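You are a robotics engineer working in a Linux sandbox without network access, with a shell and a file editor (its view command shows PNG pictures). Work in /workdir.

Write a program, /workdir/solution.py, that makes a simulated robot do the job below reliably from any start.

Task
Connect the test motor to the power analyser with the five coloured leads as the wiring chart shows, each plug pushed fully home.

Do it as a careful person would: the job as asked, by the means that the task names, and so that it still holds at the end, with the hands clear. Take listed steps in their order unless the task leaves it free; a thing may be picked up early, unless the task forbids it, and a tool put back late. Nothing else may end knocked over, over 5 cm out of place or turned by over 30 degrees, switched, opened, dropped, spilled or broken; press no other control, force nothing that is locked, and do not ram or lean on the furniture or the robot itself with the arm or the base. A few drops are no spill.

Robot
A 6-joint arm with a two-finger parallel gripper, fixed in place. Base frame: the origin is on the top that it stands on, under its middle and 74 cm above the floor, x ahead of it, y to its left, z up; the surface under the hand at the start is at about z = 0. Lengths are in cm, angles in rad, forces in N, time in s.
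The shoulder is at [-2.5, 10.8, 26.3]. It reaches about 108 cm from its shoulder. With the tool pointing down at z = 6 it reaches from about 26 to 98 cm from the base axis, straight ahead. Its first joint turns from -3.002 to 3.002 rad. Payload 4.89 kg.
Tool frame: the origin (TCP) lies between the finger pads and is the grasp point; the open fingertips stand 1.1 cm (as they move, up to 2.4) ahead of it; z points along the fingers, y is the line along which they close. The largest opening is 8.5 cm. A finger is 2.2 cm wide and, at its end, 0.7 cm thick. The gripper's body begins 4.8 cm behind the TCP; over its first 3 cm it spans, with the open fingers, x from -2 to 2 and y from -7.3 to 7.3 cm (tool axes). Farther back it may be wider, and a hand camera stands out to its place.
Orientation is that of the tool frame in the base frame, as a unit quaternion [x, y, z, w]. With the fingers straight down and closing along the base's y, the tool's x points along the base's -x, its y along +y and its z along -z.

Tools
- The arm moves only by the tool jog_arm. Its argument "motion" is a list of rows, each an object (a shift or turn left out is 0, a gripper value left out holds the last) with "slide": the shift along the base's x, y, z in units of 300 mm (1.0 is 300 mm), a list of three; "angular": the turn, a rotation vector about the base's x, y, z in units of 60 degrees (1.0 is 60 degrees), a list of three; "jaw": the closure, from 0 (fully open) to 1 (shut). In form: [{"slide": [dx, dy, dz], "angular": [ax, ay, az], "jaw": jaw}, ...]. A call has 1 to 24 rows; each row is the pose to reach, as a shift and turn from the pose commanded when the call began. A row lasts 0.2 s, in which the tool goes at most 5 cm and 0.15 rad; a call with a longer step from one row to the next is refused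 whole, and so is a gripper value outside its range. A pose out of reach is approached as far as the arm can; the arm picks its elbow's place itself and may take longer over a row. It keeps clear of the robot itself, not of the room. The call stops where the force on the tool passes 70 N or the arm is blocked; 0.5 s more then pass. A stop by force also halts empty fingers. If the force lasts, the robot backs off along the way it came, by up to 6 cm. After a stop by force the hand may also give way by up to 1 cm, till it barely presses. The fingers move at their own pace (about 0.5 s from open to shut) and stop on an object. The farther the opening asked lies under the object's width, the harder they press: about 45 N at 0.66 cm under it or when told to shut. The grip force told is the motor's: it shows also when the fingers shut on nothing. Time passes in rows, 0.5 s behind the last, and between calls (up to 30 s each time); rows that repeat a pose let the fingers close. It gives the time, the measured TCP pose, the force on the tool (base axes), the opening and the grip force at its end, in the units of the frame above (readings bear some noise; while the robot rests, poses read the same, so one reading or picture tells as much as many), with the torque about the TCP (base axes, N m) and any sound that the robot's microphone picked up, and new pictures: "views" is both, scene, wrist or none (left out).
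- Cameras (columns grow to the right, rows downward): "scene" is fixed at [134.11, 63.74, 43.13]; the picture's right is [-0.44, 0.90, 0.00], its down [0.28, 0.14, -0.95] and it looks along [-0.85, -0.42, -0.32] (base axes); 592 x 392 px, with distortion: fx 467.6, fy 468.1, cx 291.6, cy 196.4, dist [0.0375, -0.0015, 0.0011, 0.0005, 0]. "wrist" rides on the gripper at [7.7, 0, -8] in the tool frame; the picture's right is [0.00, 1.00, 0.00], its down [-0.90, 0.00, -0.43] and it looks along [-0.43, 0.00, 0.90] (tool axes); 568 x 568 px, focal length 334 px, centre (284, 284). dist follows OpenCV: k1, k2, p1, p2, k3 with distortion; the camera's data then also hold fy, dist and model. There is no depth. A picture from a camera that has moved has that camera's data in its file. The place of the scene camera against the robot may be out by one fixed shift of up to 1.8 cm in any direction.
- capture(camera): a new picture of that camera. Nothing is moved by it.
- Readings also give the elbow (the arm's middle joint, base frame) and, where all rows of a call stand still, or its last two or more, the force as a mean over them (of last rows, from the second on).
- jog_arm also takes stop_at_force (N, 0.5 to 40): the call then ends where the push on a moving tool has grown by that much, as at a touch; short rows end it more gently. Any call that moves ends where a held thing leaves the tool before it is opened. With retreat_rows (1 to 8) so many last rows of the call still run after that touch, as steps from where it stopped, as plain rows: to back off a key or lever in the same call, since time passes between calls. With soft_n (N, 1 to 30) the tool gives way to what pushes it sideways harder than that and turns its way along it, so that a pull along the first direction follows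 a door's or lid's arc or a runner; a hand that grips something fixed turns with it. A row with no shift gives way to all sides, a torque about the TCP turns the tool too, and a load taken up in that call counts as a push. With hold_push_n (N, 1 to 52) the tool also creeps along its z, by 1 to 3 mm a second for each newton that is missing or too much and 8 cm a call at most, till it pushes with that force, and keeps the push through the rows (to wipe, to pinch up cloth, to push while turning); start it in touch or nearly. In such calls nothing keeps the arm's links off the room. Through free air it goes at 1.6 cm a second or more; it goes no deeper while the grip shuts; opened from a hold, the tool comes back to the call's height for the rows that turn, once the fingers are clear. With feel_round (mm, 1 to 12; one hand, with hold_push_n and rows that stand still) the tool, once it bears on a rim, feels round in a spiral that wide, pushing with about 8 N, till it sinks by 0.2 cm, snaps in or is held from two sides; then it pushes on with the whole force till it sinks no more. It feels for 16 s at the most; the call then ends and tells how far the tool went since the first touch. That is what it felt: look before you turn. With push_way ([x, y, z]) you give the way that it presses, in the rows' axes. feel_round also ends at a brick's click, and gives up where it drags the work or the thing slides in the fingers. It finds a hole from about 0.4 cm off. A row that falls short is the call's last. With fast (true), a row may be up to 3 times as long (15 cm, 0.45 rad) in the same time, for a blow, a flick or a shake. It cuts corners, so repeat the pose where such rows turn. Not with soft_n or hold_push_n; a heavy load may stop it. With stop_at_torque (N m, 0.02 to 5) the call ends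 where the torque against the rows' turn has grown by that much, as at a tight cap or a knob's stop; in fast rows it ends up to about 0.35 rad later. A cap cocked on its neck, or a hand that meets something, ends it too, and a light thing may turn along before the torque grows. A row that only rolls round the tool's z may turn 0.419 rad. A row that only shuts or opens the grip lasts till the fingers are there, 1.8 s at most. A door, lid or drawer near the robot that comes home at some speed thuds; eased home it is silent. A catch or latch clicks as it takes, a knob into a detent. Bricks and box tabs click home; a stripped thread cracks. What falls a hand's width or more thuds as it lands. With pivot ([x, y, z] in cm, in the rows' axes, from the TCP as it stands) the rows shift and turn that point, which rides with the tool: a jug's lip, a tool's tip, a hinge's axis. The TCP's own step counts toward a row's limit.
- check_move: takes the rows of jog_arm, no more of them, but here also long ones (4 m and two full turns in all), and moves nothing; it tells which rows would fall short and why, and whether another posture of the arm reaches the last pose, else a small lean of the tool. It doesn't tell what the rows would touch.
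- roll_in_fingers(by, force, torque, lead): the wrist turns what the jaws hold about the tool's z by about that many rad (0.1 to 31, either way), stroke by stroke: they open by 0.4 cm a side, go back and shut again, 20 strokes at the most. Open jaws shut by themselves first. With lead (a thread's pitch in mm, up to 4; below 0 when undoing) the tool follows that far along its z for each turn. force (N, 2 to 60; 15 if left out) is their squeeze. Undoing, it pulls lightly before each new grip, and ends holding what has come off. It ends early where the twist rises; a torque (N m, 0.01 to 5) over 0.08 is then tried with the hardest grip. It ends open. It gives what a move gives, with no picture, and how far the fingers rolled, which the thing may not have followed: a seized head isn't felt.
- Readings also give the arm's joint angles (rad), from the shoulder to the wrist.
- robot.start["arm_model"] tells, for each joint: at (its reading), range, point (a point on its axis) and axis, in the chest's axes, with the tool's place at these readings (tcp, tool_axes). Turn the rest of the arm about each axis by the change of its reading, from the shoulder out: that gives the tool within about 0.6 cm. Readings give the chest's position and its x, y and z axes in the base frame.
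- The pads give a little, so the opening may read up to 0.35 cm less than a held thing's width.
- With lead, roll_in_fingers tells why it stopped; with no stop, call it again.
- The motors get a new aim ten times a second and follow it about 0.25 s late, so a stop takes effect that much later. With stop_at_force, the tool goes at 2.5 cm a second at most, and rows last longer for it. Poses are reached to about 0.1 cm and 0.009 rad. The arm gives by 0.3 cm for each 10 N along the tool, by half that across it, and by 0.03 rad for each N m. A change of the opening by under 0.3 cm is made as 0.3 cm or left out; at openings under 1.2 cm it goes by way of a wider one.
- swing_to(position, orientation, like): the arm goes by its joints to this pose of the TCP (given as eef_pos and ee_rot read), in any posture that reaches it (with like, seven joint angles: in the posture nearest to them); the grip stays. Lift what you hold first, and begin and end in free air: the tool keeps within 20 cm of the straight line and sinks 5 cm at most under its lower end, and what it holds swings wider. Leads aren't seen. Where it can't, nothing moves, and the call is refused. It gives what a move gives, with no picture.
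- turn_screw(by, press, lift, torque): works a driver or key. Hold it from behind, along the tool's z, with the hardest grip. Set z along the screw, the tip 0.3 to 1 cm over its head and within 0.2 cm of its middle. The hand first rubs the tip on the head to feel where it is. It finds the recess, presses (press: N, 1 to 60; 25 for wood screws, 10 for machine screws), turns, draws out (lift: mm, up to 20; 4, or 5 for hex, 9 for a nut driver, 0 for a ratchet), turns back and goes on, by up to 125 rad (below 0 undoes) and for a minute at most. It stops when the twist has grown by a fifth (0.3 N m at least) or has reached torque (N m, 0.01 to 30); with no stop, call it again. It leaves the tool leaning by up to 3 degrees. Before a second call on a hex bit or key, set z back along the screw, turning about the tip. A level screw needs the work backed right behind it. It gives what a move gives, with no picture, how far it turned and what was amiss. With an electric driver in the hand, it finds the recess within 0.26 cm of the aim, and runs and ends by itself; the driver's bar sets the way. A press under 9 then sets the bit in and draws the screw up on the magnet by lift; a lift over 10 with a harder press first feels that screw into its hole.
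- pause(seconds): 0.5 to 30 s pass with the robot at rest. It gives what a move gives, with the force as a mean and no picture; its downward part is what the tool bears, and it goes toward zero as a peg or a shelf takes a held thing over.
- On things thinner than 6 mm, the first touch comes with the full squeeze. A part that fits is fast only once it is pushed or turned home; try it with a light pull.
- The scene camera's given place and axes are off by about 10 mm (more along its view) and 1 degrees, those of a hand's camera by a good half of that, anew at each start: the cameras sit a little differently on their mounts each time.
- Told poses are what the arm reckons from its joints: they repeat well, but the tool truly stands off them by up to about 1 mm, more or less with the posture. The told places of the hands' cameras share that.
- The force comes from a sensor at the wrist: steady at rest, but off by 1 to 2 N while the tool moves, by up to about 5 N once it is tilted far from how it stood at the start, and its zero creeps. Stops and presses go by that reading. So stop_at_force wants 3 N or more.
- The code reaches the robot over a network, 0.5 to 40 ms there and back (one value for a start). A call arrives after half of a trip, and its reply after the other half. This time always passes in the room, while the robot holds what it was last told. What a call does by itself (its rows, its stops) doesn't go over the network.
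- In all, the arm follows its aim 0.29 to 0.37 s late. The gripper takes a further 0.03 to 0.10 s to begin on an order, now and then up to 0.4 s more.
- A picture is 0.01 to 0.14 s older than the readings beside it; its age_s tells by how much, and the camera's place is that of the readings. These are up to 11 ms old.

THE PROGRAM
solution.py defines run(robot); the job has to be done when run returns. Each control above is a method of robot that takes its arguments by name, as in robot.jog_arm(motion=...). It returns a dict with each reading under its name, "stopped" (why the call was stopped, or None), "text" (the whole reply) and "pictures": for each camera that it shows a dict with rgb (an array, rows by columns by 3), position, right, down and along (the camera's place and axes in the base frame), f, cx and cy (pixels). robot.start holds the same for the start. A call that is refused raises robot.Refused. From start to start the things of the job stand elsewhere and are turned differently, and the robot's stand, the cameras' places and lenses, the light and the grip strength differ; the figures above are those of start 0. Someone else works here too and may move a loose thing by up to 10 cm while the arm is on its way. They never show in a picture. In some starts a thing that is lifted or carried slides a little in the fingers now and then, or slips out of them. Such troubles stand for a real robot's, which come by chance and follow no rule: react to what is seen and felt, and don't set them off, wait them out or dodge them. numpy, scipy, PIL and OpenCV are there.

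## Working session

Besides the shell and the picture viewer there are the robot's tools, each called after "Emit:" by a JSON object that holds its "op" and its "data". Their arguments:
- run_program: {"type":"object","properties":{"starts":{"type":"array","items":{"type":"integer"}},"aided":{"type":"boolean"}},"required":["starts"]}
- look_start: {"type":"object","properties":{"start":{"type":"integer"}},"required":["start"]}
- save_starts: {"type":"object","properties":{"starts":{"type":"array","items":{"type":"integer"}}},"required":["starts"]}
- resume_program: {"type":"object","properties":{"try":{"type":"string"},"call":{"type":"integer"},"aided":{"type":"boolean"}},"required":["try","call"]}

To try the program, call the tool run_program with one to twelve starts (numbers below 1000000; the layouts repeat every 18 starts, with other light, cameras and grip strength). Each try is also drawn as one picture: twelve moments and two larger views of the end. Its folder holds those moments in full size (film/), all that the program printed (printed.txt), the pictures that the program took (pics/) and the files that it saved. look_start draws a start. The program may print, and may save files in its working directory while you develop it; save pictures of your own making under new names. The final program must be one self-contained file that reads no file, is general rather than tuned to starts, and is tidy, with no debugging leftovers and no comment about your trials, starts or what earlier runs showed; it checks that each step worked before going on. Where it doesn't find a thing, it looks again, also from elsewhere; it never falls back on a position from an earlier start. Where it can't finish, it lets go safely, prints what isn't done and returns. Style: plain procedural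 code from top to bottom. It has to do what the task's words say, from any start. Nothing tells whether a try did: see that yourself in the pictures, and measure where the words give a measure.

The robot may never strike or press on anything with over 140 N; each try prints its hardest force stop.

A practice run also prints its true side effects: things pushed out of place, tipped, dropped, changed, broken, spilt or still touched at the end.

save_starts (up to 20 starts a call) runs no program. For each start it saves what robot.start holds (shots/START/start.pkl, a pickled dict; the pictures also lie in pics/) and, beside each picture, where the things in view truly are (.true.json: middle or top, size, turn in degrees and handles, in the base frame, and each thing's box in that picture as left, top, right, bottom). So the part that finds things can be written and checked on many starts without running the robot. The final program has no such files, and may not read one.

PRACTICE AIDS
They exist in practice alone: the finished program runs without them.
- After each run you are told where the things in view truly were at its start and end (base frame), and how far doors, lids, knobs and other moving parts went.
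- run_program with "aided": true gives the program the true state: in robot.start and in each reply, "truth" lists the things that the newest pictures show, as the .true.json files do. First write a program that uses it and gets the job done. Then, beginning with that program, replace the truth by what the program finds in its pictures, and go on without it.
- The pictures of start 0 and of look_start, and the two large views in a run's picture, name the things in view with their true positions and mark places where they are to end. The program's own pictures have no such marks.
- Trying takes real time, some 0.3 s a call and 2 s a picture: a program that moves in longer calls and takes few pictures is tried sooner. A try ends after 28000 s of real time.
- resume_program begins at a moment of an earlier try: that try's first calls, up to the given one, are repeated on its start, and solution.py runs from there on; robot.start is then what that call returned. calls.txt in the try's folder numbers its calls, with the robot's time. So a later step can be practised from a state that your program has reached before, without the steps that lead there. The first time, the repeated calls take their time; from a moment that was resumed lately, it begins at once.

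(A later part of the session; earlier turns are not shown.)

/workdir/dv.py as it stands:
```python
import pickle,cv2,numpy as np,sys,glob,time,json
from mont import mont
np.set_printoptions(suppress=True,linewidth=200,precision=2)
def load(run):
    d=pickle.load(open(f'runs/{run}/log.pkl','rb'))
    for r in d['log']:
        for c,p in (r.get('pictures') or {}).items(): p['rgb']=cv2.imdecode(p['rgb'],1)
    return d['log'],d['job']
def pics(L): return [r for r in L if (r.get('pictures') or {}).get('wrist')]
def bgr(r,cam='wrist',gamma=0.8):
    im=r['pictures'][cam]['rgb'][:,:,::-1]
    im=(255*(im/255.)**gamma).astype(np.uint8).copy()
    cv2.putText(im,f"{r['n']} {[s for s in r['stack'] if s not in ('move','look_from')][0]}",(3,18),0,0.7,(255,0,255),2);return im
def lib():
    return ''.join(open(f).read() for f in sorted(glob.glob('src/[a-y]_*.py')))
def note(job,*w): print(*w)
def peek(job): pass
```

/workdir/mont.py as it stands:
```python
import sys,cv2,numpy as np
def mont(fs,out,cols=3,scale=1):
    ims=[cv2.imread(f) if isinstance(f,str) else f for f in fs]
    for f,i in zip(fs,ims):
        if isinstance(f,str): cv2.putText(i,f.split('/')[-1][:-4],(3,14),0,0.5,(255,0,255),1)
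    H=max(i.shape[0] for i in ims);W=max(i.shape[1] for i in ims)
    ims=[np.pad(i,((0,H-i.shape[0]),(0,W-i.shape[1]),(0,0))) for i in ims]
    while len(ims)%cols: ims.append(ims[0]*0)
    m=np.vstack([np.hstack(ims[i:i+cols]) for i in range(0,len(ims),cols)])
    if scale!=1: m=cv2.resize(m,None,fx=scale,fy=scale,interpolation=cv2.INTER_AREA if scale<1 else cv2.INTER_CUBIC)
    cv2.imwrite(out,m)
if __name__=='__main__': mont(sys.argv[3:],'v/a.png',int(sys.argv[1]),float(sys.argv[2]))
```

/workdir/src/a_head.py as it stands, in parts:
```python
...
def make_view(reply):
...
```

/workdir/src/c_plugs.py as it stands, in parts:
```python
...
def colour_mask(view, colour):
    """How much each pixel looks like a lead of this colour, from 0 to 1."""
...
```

Emit:
{"op": "run_program", "data": {"starts": [0,5,7,9,15,17], "aided": true}}

```text
start 0: the program ran to its end; ended at 608 s after 224 calls; force stops 0; side effects: none; picture: runs/008_start0/film.png
truly, at the start (base frame, cm): yellow lead middle [46.6, 40.7, 0.3]; yellow plug middle [49.8, 28.5, 0.6], turned -179.0 degrees; yellow plug middle [43.8, 28.4, 0.6], turned -179.0 degrees; green lead middle [79.6, 39.8, 0.4]; green plug middle [86.6, 29.0, 0.6], turned -158.0 degrees; green plug middle [81.2, 27.6, 0.6], turned -162.0 degrees; red lead middle [55.2, 40.6, 0.3]; red plug middle [62.3, 30.1, 0.6], turned -159.0 degrees; red plug middle [56.7, 28.0, 0.6], turned -159.0 degrees; blue lead middle [31.8, 36.6, 0.3]; blue plug middle [33.1, 24.0, 0.6], turned 172.0 degrees; blue plug middle [27.2, 24.8, 0.6], turned 172.0 degrees; black lead middle [76.9, 40.7, 0.5]; black plug middle [74.1, 28.1, 0.7], turned 154.0 degrees; black plug middle [68.8, 31.4, 0.6], turned 155.0 degrees
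truly, at the end (base frame, cm): yellow lead middle [63.2, 25.2, 3.5]; yellow plug middle [46.5, 18.2, 4.6], turned 180.0 degrees; yellow plug middle [79.7, 18.2, 4.6], turned 1.0 degrees; green lead middle [59.5, 23.8, 3.9]; green plug middle [42.9, 18.2, 4.6], turned 179.0 degrees; green plug middle [76.1, 18.2, 4.6], turned -179.0 degrees; red lead middle [55.8, 25.6, 3.0]; red plug middle [72.5, 18.2, 4.6], turned -180.0 degrees; red plug middle [39.3, 18.2, 4.6], turned 179.0 degrees; blue lead middle [59.4, 29.5, 2.8]; blue plug middle [68.9, 18.2, 4.6], turned -180.0 degrees; blue plug middle [50.1, 18.2, 4.6], turned 180.0 degrees; black lead middle [59.5, 30.0, 2.3]; black plug middle [65.3, 18.2, 4.6], turned -180.0 degrees; black plug middle [53.7, 18.2, 4.6], turned 180.0 degrees
seated 10 607.8

start 5: the program ran to its end; ended at 784 s after 319 calls; force stops 0; side effects: none; picture: runs/008_start5/film.png
truly, at the start (base frame, cm): yellow lead middle [43.8, 35.0, 0.3]; yellow plug middle [46.9, 22.7, 0.6], turned -180.0 degrees; yellow plug middle [40.9, 22.7, 0.6], turned -180.0 degrees; green lead middle [83.3, 31.5, 0.3]; green plug middle [89.6, 20.6, 0.6], turned -166.0 degrees; green plug middle [83.9, 18.8, 0.6], turned -163.0 degrees; red lead middle [53.2, 29.8, 0.3]; red plug middle [60.1, 19.2, 0.6], turned -160.0 degrees; red plug middle [54.4, 17.2, 0.6], turned -160.0 degrees; blue lead middle [25.7, 28.3, 0.3]; blue plug middle [30.1, 16.5, 0.6], turned -174.0 degrees; blue plug middle [24.2, 15.8, 0.6], turned -173.0 degrees; black lead middle [79.5, 34.7, 0.4]; black plug middle [75.8, 22.6, 0.7], turned 153.0 degrees; black plug middle [70.7, 25.6, 0.6], turned 149.0 degrees
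truly, at the end (base frame, cm): yellow lead middle [63.0, 20.6, 3.1]; yellow plug middle [79.7, 13.2, 4.6], turned -180.0 degrees; yellow plug middle [46.5, 13.2, 4.6], turned 179.0 degrees; green lead middle [59.5, 20.5, 3.7]; green plug middle [42.9, 13.2, 4.6], turned 179.0 degrees; green plug middle [76.1, 13.2, 4.6], turned 0.0 degrees; red lead middle [56.0, 19.9, 3.5]; red plug middle [39.3, 13.2, 4.6], turned 180.0 degrees; red plug middle [72.5, 13.2, 4.6], turned 0.0 degrees; blue lead middle [59.5, 23.4, 3.4]; blue plug middle [50.1, 13.2, 4.6], turned 180.0 degrees; blue plug middle [68.9, 13.2, 4.6], turned -179.0 degrees; black lead middle [79.6, 34.6, 0.3]; black plug middle [76.2, 22.3, 0.7], turned 157.0 degrees; black plug middle [71.9, 24.9, 0.7], turned 151.0 degrees
seated 8 784.0

start 7: the program ran to its end; ended at 836 s after 302 calls; force stops 0; side effects: none; picture: runs/008_start7/film.png
truly, at the start (base frame, cm): yellow lead middle [39.9, 38.0, 0.3]; yellow plug middle [40.9, 25.4, 0.6], turned 171.0 degrees; yellow plug middle [35.0, 26.3, 0.6], turned 171.0 degrees; green lead middle [81.6, 30.1, 0.3]; green plug middle [77.2, 18.2, 0.6], turned 146.0 degrees; green plug middle [72.2, 21.6, 0.6], turned 146.0 degrees; red lead middle [48.6, 40.0, 0.3]; red plug middle [52.1, 27.9, 0.6], turned -178.0 degrees; red plug middle [46.1, 27.6, 0.6], turned -178.0 degrees; blue lead middle [20.3, 25.2, 0.3]; blue plug middle [16.7, 13.1, 0.6], turned 150.0 degrees; blue plug middle [11.5, 16.2, 0.6], turned 150.0 degrees; black lead middle [69.1, 42.8, 0.3]; black plug middle [66.0, 30.6, 0.6], turned 152.0 degrees; black plug middle [60.7, 33.4, 0.6], turned 152.0 degrees
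truly, at the end (base frame, cm): yellow lead middle [53.2, 25.6, 3.9]; yellow plug middle [36.5, 18.2, 4.6], turned 180.0 degrees; yellow plug middle [69.7, 18.2, 4.6], turned 0.0 degrees; green lead middle [49.4, 25.7, 3.2]; green plug middle [66.1, 18.2, 4.6], turned -179.0 degrees; green plug middle [32.9, 18.2, 4.6], turned 179.0 degrees; red lead middle [46.0, 25.5, 3.7]; red plug middle [29.3, 18.2, 4.6], turned 180.0 degrees; red plug middle [62.5, 18.2, 4.6], turned 0.0 degrees; blue lead middle [20.3, 25.2, 0.3]; blue plug middle [11.5, 16.2, 0.6], turned 150.0 degrees; black lead middle [46.2, 34.1, 2.8]; black plug middle [43.7, 18.2, 4.6], turned 180.0 degrees; black plug middle [60.9, 38.8, 0.7], turned 97.0 degrees; wiring chart middle [56.3, -13.2, 20.8], turned 179.0 degrees
seated 7 835.5

start 9: the program ran to its end; ended at 833 s after 308 calls; force stops 0; side effects: none; picture: runs/008_start9/film.png
truly, at the start (base frame, cm): yellow lead middle [79.7, -37.7, 0.3]; yellow plug middle [70.5, -29.0, 0.6], turned 33.0 degrees; yellow plug middle [75.5, -25.7, 0.6], turned 33.0 degrees; green lead middle [30.1, -48.0, 0.2]; green plug middle [32.3, -35.5, 0.6], turned -24.0 degrees; green plug middle [37.8, -37.9, 0.6], turned -24.0 degrees; red lead middle [57.5, -39.4, 0.3]; red plug middle [53.7, -27.3, 0.6], turned 4.0 degrees; red plug middle [59.6, -26.9, 0.6], turned 4.0 degrees; blue lead middle [89.0, -28.0, 0.3]; blue plug middle [92.2, -15.7, 0.6], turned -28.0 degrees; blue plug middle [97.5, -18.6, 0.6], turned -28.0 degrees; black lead middle [47.5, -33.1, 0.3]; black plug middle [38.8, -23.9, 0.6], turned 30.0 degrees; black plug middle [44.0, -20.9, 0.6], turned 30.0 degrees; wiring chart middle [72.4, 14.8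, 20.8], turned 4.0 degrees
truly, at the end (base frame, cm): yellow lead middle [57.0, -25.4, 2.9]; yellow plug middle [40.3, -18.2, 4.6], turned 1.0 degrees; yellow plug middle [73.5, -18.2, 4.6], turned 0.0 degrees; green lead middle [60.5, -25.6, 2.9]; green plug middle [43.9, -18.2, 4.6], turned 1.0 degrees; green plug middle [77.1, -18.2, 4.6], turned 0.0 degrees; red lead middle [63.6, -25.4, 3.4]; red plug middle [47.5, -18.5, 4.6], turned 0.0 degrees; red plug middle [80.7, -18.2, 4.6], turned 0.0 degrees; blue lead middle [61.0, -28.8, 3.4]; blue plug middle [51.1, -18.2, 4.6], turned -180.0 degrees; blue plug middle [69.9, -18.2, 4.6], turned -1.0 degrees; black lead middle [58.9, -34.0, 1.2]; black plug middle [54.7, -18.2, 4.6], turned 0.0 degrees; black plug middle [75.5, -33.8, 0.7], turned -69.0 degrees
seated 9 833.2

start 15: the program ran to its end; ended at 686 s after 248 calls; force stops 0; side effects: none; picture: runs/008_start15/film.png
truly, at the start (base frame, cm): yellow lead middle [34.8, 34.2, 0.3]; yellow plug middle [40.1, 22.8, 0.6], turned -169.0 degrees; yellow plug middle [34.2, 21.6, 0.6], turned -169.0 degrees; green lead middle [69.3, 46.8, 0.3]; green plug middle [69.3, 34.1, 0.6], turned 167.0 degrees; green plug middle [63.4, 35.5, 0.7], turned 164.0 degrees; red lead middle [54.8, 40.1, 0.4]; red plug middle [51.2, 28.0, 0.6], turned 152.0 degrees; red plug middle [46.0, 31.0, 0.6], turned 150.0 degrees; blue lead middle [14.5, 37.2, 0.3]; blue plug middle [22.2, 27.2, 0.6], turned -156.0 degrees; blue plug middle [16.8, 24.7, 0.6], turned -156.0 degrees; black lead middle [63.0, 36.9, 0.4]; black plug middle [67.3, 25.3, 0.6], turned -172.0 degrees; black plug middle [61.4, 24.2, 0.6], turned -179.0 degrees
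truly, at the end (base frame, cm): yellow lead middle [53.2, 25.5, 3.6]; yellow plug middle [36.5, 18.2, 4.6], turned 0.0 degrees; yellow plug middle [69.7, 18.2, 4.6], turned 0.0 degrees; green lead middle [49.6, 25.1, 3.6]; green plug middle [32.9, 18.2, 4.6], turned 180.0 degrees; green plug middle [66.1, 18.2, 4.6], turned 0.0 degrees; red lead middle [45.9, 25.5, 2.9]; red plug middle [62.5, 18.2, 4.6], turned -179.0 degrees; red plug middle [29.3, 18.2, 4.6], turned 180.0 degrees; blue lead middle [50.2, 29.0, 4.4]; blue plug middle [40.1, 18.2, 4.6], turned 180.0 degrees; blue plug middle [58.9, 18.2, 4.6], turned 113.0 degrees; black lead middle [50.0, 29.5, 3.3]; black plug middle [43.7, 18.2, 4.6], turned 180.0 degrees; black plug middle [55.3, 18.2, 4.6], turned 74.0 degrees
seated 10 685.6

start 17: the program ran to its end; ended at 731 s after 280 calls; force stops 0; side effects: none; picture: runs/008_start17/film.png
truly, at the start (base frame, cm): yellow lead middle [41.7, 35.7, 0.3]; yellow plug middle [46.5, 24.1, 0.6], turned -171.0 degrees; yellow plug middle [40.6, 23.1, 0.6], turned -171.0 degrees; green lead middle [87.7, 24.0, 0.3]; green plug middle [88.0, 11.4, 0.6], turned 168.0 degrees; green plug middle [82.1, 12.7, 0.6], turned 168.0 degrees; red lead middle [59.6, 37.2, 0.4]; red plug middle [57.6, 24.7, 0.6], turned 160.0 degrees; red plug middle [52.1, 27.0, 0.6], turned 156.0 degrees; blue lead middle [15.2, 21.4, 0.3]; blue plug middle [22.7, 11.2, 0.6], turned -157.0 degrees; blue plug middle [17.2, 8.9, 0.6], turned -157.0 degrees; black lead middle [67.4, 35.6, 0.4]; black plug middle [73.3, 24.3, 0.6], turned -166.0 degrees; black plug middle [67.5, 22.9, 0.6], turned -168.0 degrees
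truly, at the end (base frame, cm): yellow lead middle [58.0, 19.8, 3.6]; yellow plug middle [41.5, 13.2, 4.6], turned 180.0 degrees; yellow plug middle [74.7, 13.2, 4.6], turned 0.0 degrees; green lead middle [54.6, 20.5, 3.5]; green plug middle [37.9, 13.2, 4.6], turned 179.0 degrees; green plug middle [71.1, 13.2, 4.6], turned -5.0 degrees; red lead middle [50.9, 20.6, 3.1]; red plug middle [67.5, 13.2, 4.6], turned -180.0 degrees; red plug middle [34.3, 13.2, 4.6], turned 179.0 degrees; blue lead middle [55.2, 24.2, 3.9]; blue plug middle [45.1, 13.2, 4.6], turned 180.0 degrees; blue plug middle [63.9, 13.2, 4.6], turned 1.0 degrees; black lead middle [54.6, 25.0, 2.5]; black plug middle [60.3, 13.2, 4.6], turned 180.0 degrees; black plug middle [48.7, 13.2, 4.6], turned 180.0 degrees
seated 10 731.5
```

```bash
cd /workdir; cat > nt.sh <<'E'
# nt.sh run pattern
grep -E "$2" runs/$1/notes.txt | sed -e 's/np.float64//g; s/array//g; s/  */ /g' | cut -c1-${3:-170}
E
for s in 5 7 9; do echo == $s; sh nt.sh 008_start$s 'ROUND|drag|set down|pinched' 200 | sed -e "s/\['.*'\]//; s/|.*//" | head -42; done
```

```text
== 5
[14 t38] ROUND red [59.91 19.67 0.65 5.05 0. ] [] 
[36 t97] ROUND red [59.14 32.24 0.65 6.11 0. ]  
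[53 t137] ROUND yellow [40.92 23.2 0.65 4.71 0. ]  
[75 t195] ROUND yellow [63.36 33.99 0.65 6.11 0. ]  
[93 t238] ROUND green [89.44 21.18 0.65 4.97 0. ]  
[115 t297] ROUND green [64.7 31.3 0.65 6.14 0. ]  
[133 t337] ROUND blue [30.07 16.94 0.65 4.82 0. ]  
[141 t376] set down [34. 25.1 3.1 -1.6 0.3] 
[145 t384] ROUND blue [34.39 23.6 0.65 4.94 0. ]  
[153 t427] set down [38.7 29.1 3.1 -1.6 0.3] 
[157 t435] ROUND blue [38.99 27.75 0.65 4.87 0. ]  
[179 t493] ROUND blue [63.71 33.75 0.65 0.44 0. ]  
[196 t532] ROUND black None  
[196 t532] drag black 15 [60.46 27.04 0.25 2.09] 
[201 t542] pinched 
[201 t542] drag to [66.5 30.1 0. ] [66.5 30.1 2.4 5.4 0. ] 
[206 t552] ROUND black None  
[206 t552] drag black 17 [57.43 27.02 0.25 0.87] 
[211 t562] pinched 
[215 t570] ROUND black None  
[215 t570] drag black 13 [60.4 26.5 0.25 2.09] 
[220 t582] pinched 
[224 t589] ROUND black None  
[224 t589] drag black 15 [55.95 25.26 0.25 0.87] 
[227 t597] ROUND black None  
[227 t597] drag black 14 [70.76 24.85 0.25 1.05] 
[232 t607] pinched 
[236 t615] ROUND black None  
[236 t615] drag black 13 [57.21 27.07 0.25 1.05] 
[241 t625] pinched 
[245 t633] ROUND black None  
[245 t633] drag black 15 [56.13 25.26 0.25 0.87] 
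[250 t643] pinched 
[254 t651] ROUND black None  
[254 t651] drag black 13 [72.76 27.26 0.25 1.05] 
[259 t661] pinched 
[263 t669] ROUND black None  
[263 t669] drag black 12 [75.64 22.37 0.25 1.05] 
[268 t680] pinched 
[272 t688] ROUND black None  
[272 t688] drag black 14 [60.41 26.49 0.25 2.09] 
[277 t699] pinched 
== 7
[14 t38] ROUND red [52.15 28.41 0.65 4.74 0. ] [] 
[36 t96] ROUND red [49.88 35.43 0.65 6. 0. ]  
[54 t137] ROUND yellow [35.12 26.97 0.65 4.54 0. ]  
[62 t186] set down [37.5 33.1 3.1 -1.6 0.3] 
[66 t193] ROUND green [72.62 22.04 0.65 4.12 0. ]  
[87 t251] ROUND green [47.26 40.14 0.65 5.99 0. ]  
[104 t293] ROUND blue [11.87 16.7 0.65 4.16 0. ]  
[107 t300] ROUND yellow [34.2 35.35 0.65 3.84 0. ]  
[124 t356] set down [34.5 32.1 3.1 -1.6 0.3] 
[128 t364] ROUND blue [11.92 16.78 0.65 4.17 0. ]  
[131 t370] ROUND yellow [34.61 31.21 0.65 4.49 0. ]  
[148 t423] set down [33.6 29.1 3.1 -1.6 0.3] 
[152 t430] ROUND blue [11.89 16.69 0.65 4.17 0. ]  
[155 t437] ROUND yellow [33.86 28.75 0.65 4.46 0. ]  
[163 t484] set down [36.3 32.1 3.1 -1.6 0.3] 
[167 t492] ROUND black None  
[167 t492] drag black 33 [60.41 32.51 0.25 1.05] 
[172 t503] pinched 
[176 t510] ROUND blue [11.84 16.68 0.65 4.18 0. ]  
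[179 t517] ROUND yellow [32.94 35.41 0.65 4.6 0. ]  
[196 t573] set down [32.6 32.1 3.1 -1.6 0.3] 
[200 t581] ROUND black None  
[200 t581] drag black 31 [61.46 34.31 0.25 1.05] 
[205 t592] pinched 
[209 t599] ROUND blue [11.82 16.64 0.65 4.17 0. ]  
[212 t606] ROUND yellow [54.69 38.42 0.65 5.89 0. ]  
[234 t665] ROUND yellow [51.32 38.98 0.65 0.24 0. ]  
[251 t707] ROUND black None  
[251 t707] drag black 36 [60.76 32.51 0.25 1.05] 
[256 t718] pinched 
[260 t725] ROUND blue [11.86 16.72 0.65 4.17 0. ]  
[263 t732] ROUND black None  
[263 t732] drag black 32 [62.13 34.52 0.25 1.05] 
[268 t742] pinched 
[272 t750] ROUND black [66.35 31.13 0.65 4.21 0. ]  
[294 t808] ROUND black [60.52 38.84 0.65 0.15 0. ]  
[297 t820] ROUND black [60.6 38.79 0.65 0.15 0. ]  
== 9
[14 t37] ROUND red [ 53.59 -27.78 0.65 1.63 0. ] [] 
[40 t106] set down [ 49.5 -30.1 3.1 1.6 0.3] 
[44 t114] ROUND yellow [ 70.57 -29.5 0.65 2.14 0. ] [] 
[66 t175] ROUND yellow [ 63.25 -31.7 0.65 0.4 0. ]  
[83 t214] ROUND green [ 32.03 -35.93 0.65 1.16 0. ]  
[105 t274] ROUND green [ 71.13 -32.37 0.65 0.26 0. ]  
[122 t312] ROUND black [ 39. -24.42 0.65 2.1 0. ]  
[144 t372] ROUND black [ 74.66 -33.69 0.65 0.41 0. ]  
[147 t382] ROUND black [ 74.69 -33.67 0.65 0.41 0. ]  
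[150 t393] ROUND black [ 74.65 -33.71 0.65 0.41 0. ]  
[153 t403] ROUND black [ 74.6 -33.69 0.65 0.41 0. ]  
[156 t413] ROUND black [ 74.72 -33.64 0.65 0.41 0. ]  
[159 t423] ROUND red [ 49.58 -29.26 0.65 1.36 0. ]  
[181 t482] ROUND red [ 59.34 -36.11 0.65 0.57 0. ]  
[198 t526] ROUND blue [ 97.05 -19.13 0.65 1.06 0. ]  
[212 t579] set down [ 50. -34.1 3.1 1.6 0.3] 
[216 t588] ROUND black [ 74.77 -33.92 0.65 0.36 0. ]  
[219 t598] ROUND blue [ 49.96 -32.93 0.65 1.82 0. ]  
[245 t662] set down [ 44. -33. 3.1 1.6 0.3] 
[249 t670] ROUND black [ 74.76 -33.93 0.65 0.36 0. ]  
[252 t680] ROUND blue [ 76.81 -29.13 0.65 0.34 0. ]  
[274 t740] ROUND blue [ 69.47 -39.53 0.65 0.27 0. ]  
[291 t779] ROUND black [ 74.74 -34. 0.65 0.36 0. ]  
[294 t789] ROUND black [ 74.74 -33.98 0.65 0.35 0. ]  
[297 t798] ROUND black [ 74.8 -33.96 0.65 0.35 0. ]  
[300 t808] ROUND black [ 74.84 -33.92 0.65 0.35 0. ]  
[303 t818] ROUND black [ 74.81 -34. 0.65 0.35 0. ]  
```

View /workdir/runs/008_start0/film.png

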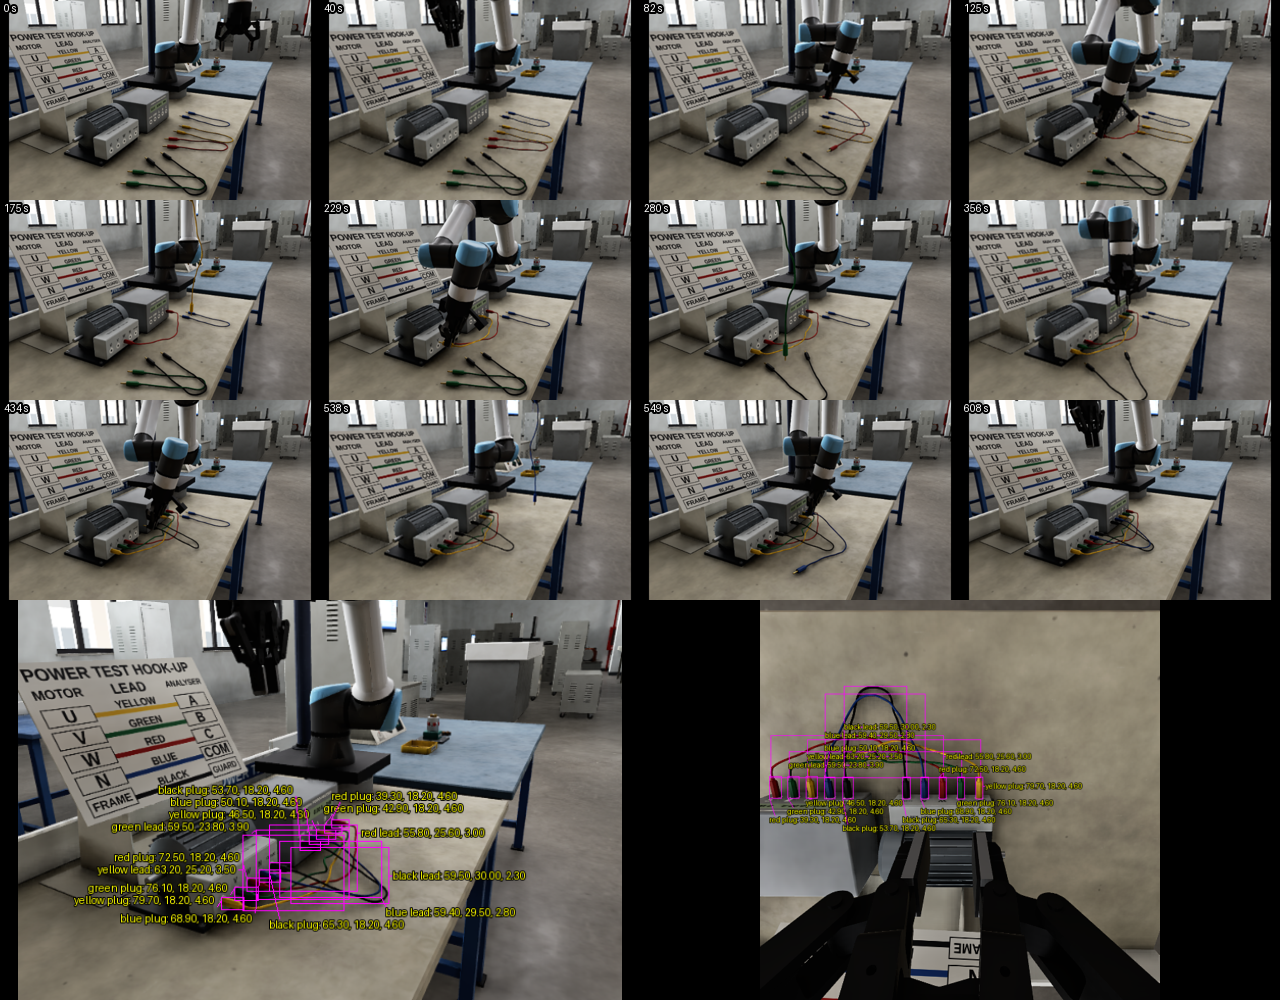

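```bash
cd /workdir && cat > rng.sh <<'E'
# rng.sh run from to
awk -v a=$2 -v b=$3 '{n=substr($1,2)+0; if($1 ~ /^\[[0-9]+$/ && n>=a && n<=b) print}' runs/$1/notes.txt | grep -v option | sed -e 's/np.float64//g; s/array//g; s/  */ /g; s/{.middle.*}//' | cut -c1-${4:-190}
E
echo 5; sh rng.sh 008_start5 134 153;  sh rng.sh 008_start5 196 222; echo 7;  sh rng.sh 008_start7 55 62; sh rng.sh 008_start7 104 124; echo 9; sh rng.sh 008_start9 15 40; sh rng.sh 008_start9 144 147;  sh rng.sh 008_start9 199 212
```

```text
5
[134 t340] close blue [30.07 16.94 0.65 4.82 0. ] [[30.09 16.96 0.65 4.82 0. ]] | [34.2 11.8 19. ] [-0. 0. 0.] 2.4 
[134 t340] plan (np.float32(0.0), ([29.99, 17.89, 2.7 , 4.82, 0.3 ])) 0.0 | [34.2 11.8 19. ] [-0. 0. 0.] 2.4 
[137 t346] down [ 0.08 0.02 -0.01 -6.29 -0. ] | [30.1 17.9 2.7] [-0. -1. -1.] 2.4 
[138 t347] shut | [30.1 17.9 2.7] [-0. -1. -1.] 1.29 
[138 t347] spot [69.1 33.1 0. ] 6.1 | [30.1 17.9 2.7] [-0. -1. -1.] 1.29 
[139 t362] arrived False | [32. 24.8 36. ] [ 0. -1. -4.] 1.29 
[141 t376] set down [34. 25.1 3.1 -1.6 0.3] | [34. 25.1 3.1] [-0. -0. -1.] 1.29 
[145 t384] ROUND blue [34.39 23.6 0.65 4.94 0. ] ['A', 'B', 'C', 'U', 'V', 'W'] | [75.5 19.5 39.9] [-1. -0. -0.] 2.4 
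[146 t387] close blue [34.39 23.6 0.65 4.94 0. ] [[34.38 23.61 0.65 4.95 0. ]] | [35.8 17.2 19. ] [0. 0. 0.] 2.4 
[146 t387] plan (np.float32(0.0), ([34.16, 24.52, 2.7 , 4.95, 0.3 ])) 0.0 | [35.8 17.2 19. ] [0. 0. 0.] 2.4 
[149 t393] down [-0.01 0.04 0. -6.28 0. ] | [34.2 24.6 2.7] [-0. -1. -1.] 2.4 
[150 t395] shut | [34.1 24.6 2.7] [-0. -1. -2.] 1.29 
[150 t395] spot [69.1 33.1 0. ] 6.0 | [34.1 24.6 2.7] [-0. -1. -2.] 1.29 
[151 t411] arrived False | [35.8 26.4 41.1] [ 0. -2. -5.] 1.29 
[153 t427] set down [38.7 29.1 3.1 -1.6 0.3] | [38.8 29.1 3. ] [-1. -0. -2.] 1.29 
[196 t532] ROUND black None ['A', 'B', 'C', 'COM', 'N', 'U', 'V', 'W'] | [41.4 19.5 40. ] [ 0. 0. -0.] 2.4 
[196 t532] drag black 15 [60.46 27.04 0.25 2.09] | [41.4 19.5 40. ] [ 0. 0. -0.] 2.4 
[200 t541] down [ 0.05 0.01 0.05 -6.29 -0. ] | [61.6 25.8 2.4] [ 0. -0. 0.] 2.4 
[201 t542] pinched | [61.6 25.8 2.4] [-0. 0. -0.] 0.24 
[201 t542] drag to [66.5 30.1 0. ] [66.5 30.1 2.4 5.4 0. ] | [61.6 25.8 2.4] [-0. 0. -0.] 0.24 
[206 t552] ROUND black None ['A', 'B', 'C', 'COM', 'N', 'U', 'V', 'W'] | [41.5 19.5 40. ] [ 0. 0. -1.] 2.37 
[206 t552] drag black 17 [57.43 27.02 0.25 0.87] | [41.5 19.5 40. ] [ 0. 0. -1.] 2.37 
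[210 t561] down [ 0.02 -0. 0.04 -6.28 0. ] | [71.1 26.1 2.4] [-0. -0. -1.] 2.37 
[211 t562] pinched | [71. 26.1 2.4] [-0. -0. 0.] 1.29 
[215 t570] ROUND black None ['A', 'B', 'C', 'COM', 'N', 'U', 'V', 'W'] | [41.5 19.5 40. ] [-0. 0. -0.] 2.37 
[215 t570] drag black 13 [60.4 26.5 0.25 2.09] | [41.5 19.5 40. ] [-0. 0. -0.] 2.37 
[219 t580] down [ 0.01 -0.08 0. -6.28 -0. ] | [71.4 26.2 2.4] [-0. -0. -0.] 2.37 
[220 t582] pinched | [71.4 26.2 2.4] [-0. -0. 0.] 1.29 
7
[55 t140] close yellow [35.12 26.97 0.65 4.54 0. ] [[35.16 26.98 0.65 4.55 0. ]] | [34. 20.4 19. ] [ 0. -0. -0.] 2.41 
[55 t140] plan (np.float32(0.0), ([35.31, 27.9 , 2.7 , 4.55, 0.3 ])) 0.023136295 | [34. 20.4 19. ] [ 0. -0. -0.] 2.41 
[58 t145] down [ 0.03 -0.01 -0.05 -6.28 0. ] | [35.3 27.9 2.6] [ 0. 0. -0.] 2.41 
[59 t147] shut | [35.4 27.9 2.7] [0. 1. 1.] 1.3 
[59 t147] spot [55.6 38.1 0. ] 6.4 | [35.4 27.9 2.7] [0. 1. 1.] 1.3 
[60 t166] arrived False | [37.5 30.6 48.6] [ 2. -0. -1.] 1.3 
[62 t186] set down [37.5 33.1 3.1 -1.6 0.3] | [37.5 33.1 3.1] [ 1. 0. -0.] 1.3 
[104 t293] ROUND blue [11.87 16.7 0.65 4.16 0. ] ['B', 'C', 'V', 'W'] | [31.6 24.6 40. ] [ 1. 0. -1.] 2.41 
[105 t296] close blue [11.87 16.7 0.65 4.16 0. ] [] | [23.4 28.7 30.6] [ 0. -0. -0.] 2.41 
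[107 t300] ROUND yellow [34.2 35.35 0.65 3.84 0. ] ['B', 'C', 'V', 'W'] | [65.6 24.4 40. ] [ 0. -1. -0.] 2.41 
[108 t304] close yellow [34.2 35.35 0.65 3.84 0. ] [[34.06 35.43 0.65 3.83 0. ]] | [29.1 31.1 19.1] [ 1. -0. -0.] 2.41 
[108 t304] plan (np.float32(0.0), ([34.79, 36.02, 2.7 , 3.83, 0.3 ])) 0.0 | [29.1 31.1 19.1] [ 1. -0. -0.] 2.41 
[111 t310] down [-0.01 0.03 0.03 -6.12 -0. ] | [34.8 36. 2.7] [1. 0. 0.] 2.41 
[112 t311] shut | [34.8 36. 2.7] [0. 1. 1.] 1.33 
[112 t311] spot [55.6 38.1 0. ] 6.4 | [34.8 36. 2.7] [0. 1. 1.] 1.33 
[113 t332] top | [37.3 38.2 53. ] [ 3. -1. -1.] 1.3 
[115 t336] over | [58.2 38.1 53. ] [ 2. -0. -1.] 1.3 
[118 t343] arrived True | [36.5 24.8 10.6] [ 1. 1. -1.] 1.3 
[120 t344] pin yellow A ((348.8839552512544), (370.8839552512544), (304.3223773709304)) [[303.6, 389.0], [301.8, 398.1]]  | [36.6 22.8 6.6] [ 1. 1. -0.] 1.3 
[120 t344] aim [2.13 0.04 0.04] -0.176 0 | [36.6 22.8 6.6] [ 1. 1. -0.] 1.3 
[122 t347] in -1.0 | [36.6 19.8 7. ] [ 0. -4. -1.] 1.3 stopped in row 4: the force on the tool changed by
[123 t348] pin yellow A ((345.3839552512545), (404.3839552512545), (303.8223773709305)) [[303.6, 389.0], [301.8, 398.1]]  | [36.5 21.4 7. ] [ 0. -0. -0.] 1.3 
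[123 t348] aim [-0.11 -0.04 1.83] -1.221 0 | [36.5 21.4 7. ] [ 0. -0. -0.] 1.3 
[124 t356] set down [34.5 32.1 3.1 -1.6 0.3] | [34.5 32.1 3.1] [1. 0. 0.] 1.3 
9
[15 t41] close red [ 53.59 -27.78 0.65 1.63 0. ] [[ 53.58 -27.78 0.65 1.64 0. ]] | [ 53.2 -21.2 19.1] [-0. 0. 0.] 2.45 
[15 t41] plan (np.float32(0.0), ([ 53.65, -28.71, 2.7 , 1.64, 0.3 ])) 0.0 | [ 53.2 -21.2 19.1] [-0. 0. 0.] 2.45 
[18 t47] down [ 0.01 0.06 -0.01 -0. -0. ] | [ 53.7 -28.6 2.7] [-0. 0. 0.] 2.39 
[19 t48] shut | [ 53.7 -28.7 2.7] [-0. 0. 2.] 1.28 
[19 t48] spot [ 68.4 -38.1 0. ] 6.1 | [ 53.7 -28.7 2.7] [-0. 0. 2.] 1.28 
[20 t69] top | [ 56.2 -31.6 53.1] [-0. 0. -1.] 1.28 
[22 t73] over | [ 70.9 -38.1 52.9] [-0. 0. -1.] 1.28 
[25 t80] arrived True | [ 47.4 -24.7 10.5] [0. 0. 0.] 1.28 
[27 t82] pin red W ((382.7138872713866), (391.2138872713866), (281.5365278717552)) [[281.8, 383.1], [282.0, 392.0]]  | [ 47.4 -22.7 6.7] [0. 0. 0.] 1.28 
[27 t82] aim [ 0.01 -0.02 0.01] 0.007 0 | [ 47.4 -22.7 6.7] [0. 0. 0.] 1.28 
[29 t85] in 0.56 | [ 47.4 -20.7 6.6] [ 1. -8. -2.] 1.28 
[30 t86] pin red W ((382.7138872713866), (391.7138872713866), (281.53652787175514)) [[281.8, 383.1], [282.0, 392.0]]  | [ 47.4 -22.4 6.6] [-1. 1. -0.] 1.28 
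[30 t86] aim [ 0.4 -0.02 -0.39] -0.002 0 | [ 47.4 -22.4 6.6] [-1. 1. -0.] 1.28 
[32 t89] in -0.58 | [ 47.4 -21.3 6.4] [-0. -1. -0.] 1.28 stopped in row 5: the force on the tool changed by
[33 t90] pin red W ((382.7138872713866), (391.2138872713866), (281.53652787175514)) [[281.8, 383.1], [282.0, 392.0]]  | [ 47.4 -22.8 6.4] [-0. 1. -0.] 1.28 
[33 t90] aim [-0.1 -0.03 0.11] 0.011 0.25 | [ 47.4 -22.8 6.4] [-0. 1. -0.] 1.28 
[35 t94] in 0.05 | [ 47.5 -21.3 7. ] [-0. -1. -1.] 1.28 stopped in row 7: the force on the tool changed by
[36 t95] pin red W ((382.7138872713866), (391.7138872713866), (281.53652787175525)) [[281.8, 383.1], [282.0, 392.0]]  | [ 47.4 -22.8 6.9] [-0. 0. -0.] 1.28 
[36 t95] aim [-0.09 -0.03 0.12] -0.002 -0.25 | [ 47.4 -22.8 6.9] [-0. 0. -0.] 1.28 
[38 t98] in 0.28 | [ 47.5 -21.1 6.6] [-2. 1. 3.] 1.28 stopped in row 7: the force on the tool changed by
[39 t100] pin red W ((382.7138872713866), (391.7138872713866), (281.53652787175525)) [[281.8, 383.1], [282.0, 392.0]]  | [ 47.5 -22.9 6.4] [-0. -0. -0.] 1.28 
[40 t106] set down [ 49.5 -30.1 3.1 1.6 0.3] | [ 49.5 -30. 3.1] [-0. 0. 0.] 1.28 
[144 t372] ROUND black [ 74.66 -33.69 0.65 0.41 0. ] ['A', 'B', 'FRAME', 'U', 'V'] | [ 76.5 -24.5 40. ] [ 1. 0. -0.] 2.36 
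[145 t376] close black [ 74.66 -33.69 0.65 0.41 0. ] [] | [ 80.7 -31. 19. ] [ 0. -0. 0.] 2.36 
[147 t382] ROUND black [ 74.69 -33.67 0.65 0.41 0. ] ['A', 'B', 'FRAME', 'U', 'V'] | [ 42.4 -24.4 40. ] [ 0. -0. -0.] 2.36 
[199 t530] close blue [ 97.05 -19.13 0.65 1.06 0. ] [[ 97.19 -19.1 0.65 1.08 0. ]] | [ 91.8 -12.2 19. ] [-0. 0. -0.] 2.36 
[199 t530] plan (np.float32(0.6), ([ 96.4 , -20.59, 2.68, 1.08, 0.6 ])) 0.0 | [ 91.8 -12.2 19. ] [-0. 0. -0.] 2.36 
[202 t537] down [-0.01 -0.02 -0.1 0. 0. ] | [ 96.4 -20.6 2.6] [ 0. -0. -1.] 2.36 
[203 t538] shut | [ 96.4 -20.6 2.6] [-0. -0. -1.] 1.28 
[203 t538] spot [ 68. -34.1 0. ] 4.6 | [ 96.4 -20.6 2.6] [-0. -0. -1.] 1.28 
[204 t560] top | [ 96.3 -30.2 53. ] [ 0. -0. -2.] 1.28 
[206 t564] over | [ 70.5 -34.1 53. ] [ 0. -0. -1.] 1.28 
[209 t570] arrived True | [ 51.1 -25.6 10.5] [-1. -1. -1.] 1.28 
[211 t572] pin blue N None [[282.0, 370.9], [282.3, 370.5]]  | [ 51. -23.6 6.5] [ 0. -1. 0.] 1.28 
[212 t579] set down [ 50. -34.1 3.1 1.6 0.3] | [ 50. -34.1 3.4] [-1. -0. 8.] 1.28 
```

```bash
cd /workdir && sh rng.sh 008_start9 160 181 | grep -E "pin|aim|in |push|ease"; python3 - <<'E'
from dv import *
exec(lib())
L,J=load('008_start9')
last=None
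for r in L:
    t=r.get('truth')
    if t:
        t=t['things'] if isinstance(t,dict) else t
        c=[x['centre'] for x in t if x['name']=='red plug' and abs(x['centre'][0]-47.5)<0.3 and x['centre'][2]>4]
        if c and c!=last: print(r['n'],r['stack'][:3],c); last=c
ims=[]
for s,ns in ((5,(195,196,207)),(7,(166,167,168)),(9,(143,144,145))):
    L,J=load(f'008_start{s}')
    for r in pics(L):
        if r['n'] in ns:
            v=make_view(r);m=colour_mask(v,'black')
            ims.append(np.vstack([bgr(r)[:320],cv2.cvtColor((m[:320]*255).astype(np.uint8),8)]))
print(len(ims));mont(ims,'v/a.png',4,0.85)
E
```

```text
[172 t467] pin red W ((383.4056124359444), (391.9056124359444), (281.0415360748269)) [[281.8, 383.4], [282.0, 392.2]]  | [ 47.4 -22.8 6.6] [-0. -0. -0.] 1.28 
[172 t467] aim [-0. -0.04 -0. ] 0.005 0 | [ 47.4 -22.8 6.6] [-0. -0. -0.] 1.28 
[174 t470] in 0.74 | [ 47.4 -20.5 6.6] [ 1. -5. -2.] 1.28 
[175 t472] push 1.64 True | [ 47.4 -19.6 6.7] [ 0. -14. -3.] 1.28 : snap
[176 t473] push 1.66 True | [ 47.4 -19.6 6.7] [ -1. -23. -5.] 1.28 
[177 t474] ease 1.67 | [ 47.4 -19.6 6.7] [ -0. -13. -1.] 1.28 
25 ['move', 'lift_and_lay', 'connect_end'] [[47.5, -23.4, 8.5]]
27 ['move', 'look_from', 'insert'] [[47.5, -21.4, 4.6]]
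28 ['move', 'insert', 'connect_end'] [[47.6, -20.6, 4.6]]
29 ['move', 'insert', 'connect_end'] [[47.5, -19.3, 4.6]]
30 ['move', 'look_from', 'insert'] [[47.4, -21.1, 4.6]]
31 ['move', 'insert', 'connect_end'] [[47.5, -20.1, 4.4]]
32 ['move', 'insert', 'connect_end'] [[47.5, -20.0, 4.4]]
33 ['move', 'look_from', 'insert'] [[47.5, -21.5, 4.4]]
34 ['move', 'insert', 'connect_end'] [[47.5, -20.7, 5.0]]
35 ['move', 'insert', 'connect_end'] [[47.6, -20.0, 5.0]]
36 ['move', 'look_from', 'insert'] [[47.4, -21.5, 4.9]]
37 ['move', 'insert', 'connect_end'] [[47.5, -20.8, 4.5]]
38 ['move', 'insert', 'connect_end'] [[47.5, -19.7, 4.6]]
39 ['move', 'look_from', 'insert'] [[47.5, -21.6, 4.4]]
170 ['move', 'lift_and_lay', 'connect_end'] [[47.6, -23.4, 8.4]]
172 ['move', 'look_from', 'insert'] [[47.5, -21.4, 4.6]]
173 ['move', 'insert', 'connect_end'] [[47.5, -20.6, 4.6]]
174 ['move', 'insert', 'connect_end'] [[47.5, -19.2, 4.6]]
175 ['push_home', 'insert', 'connect_end'] [[47.5, -18.2, 4.6]]
245 ['move', 'set_down', 'connect_end'] [[47.5, -18.5, 4.6]]
9
```

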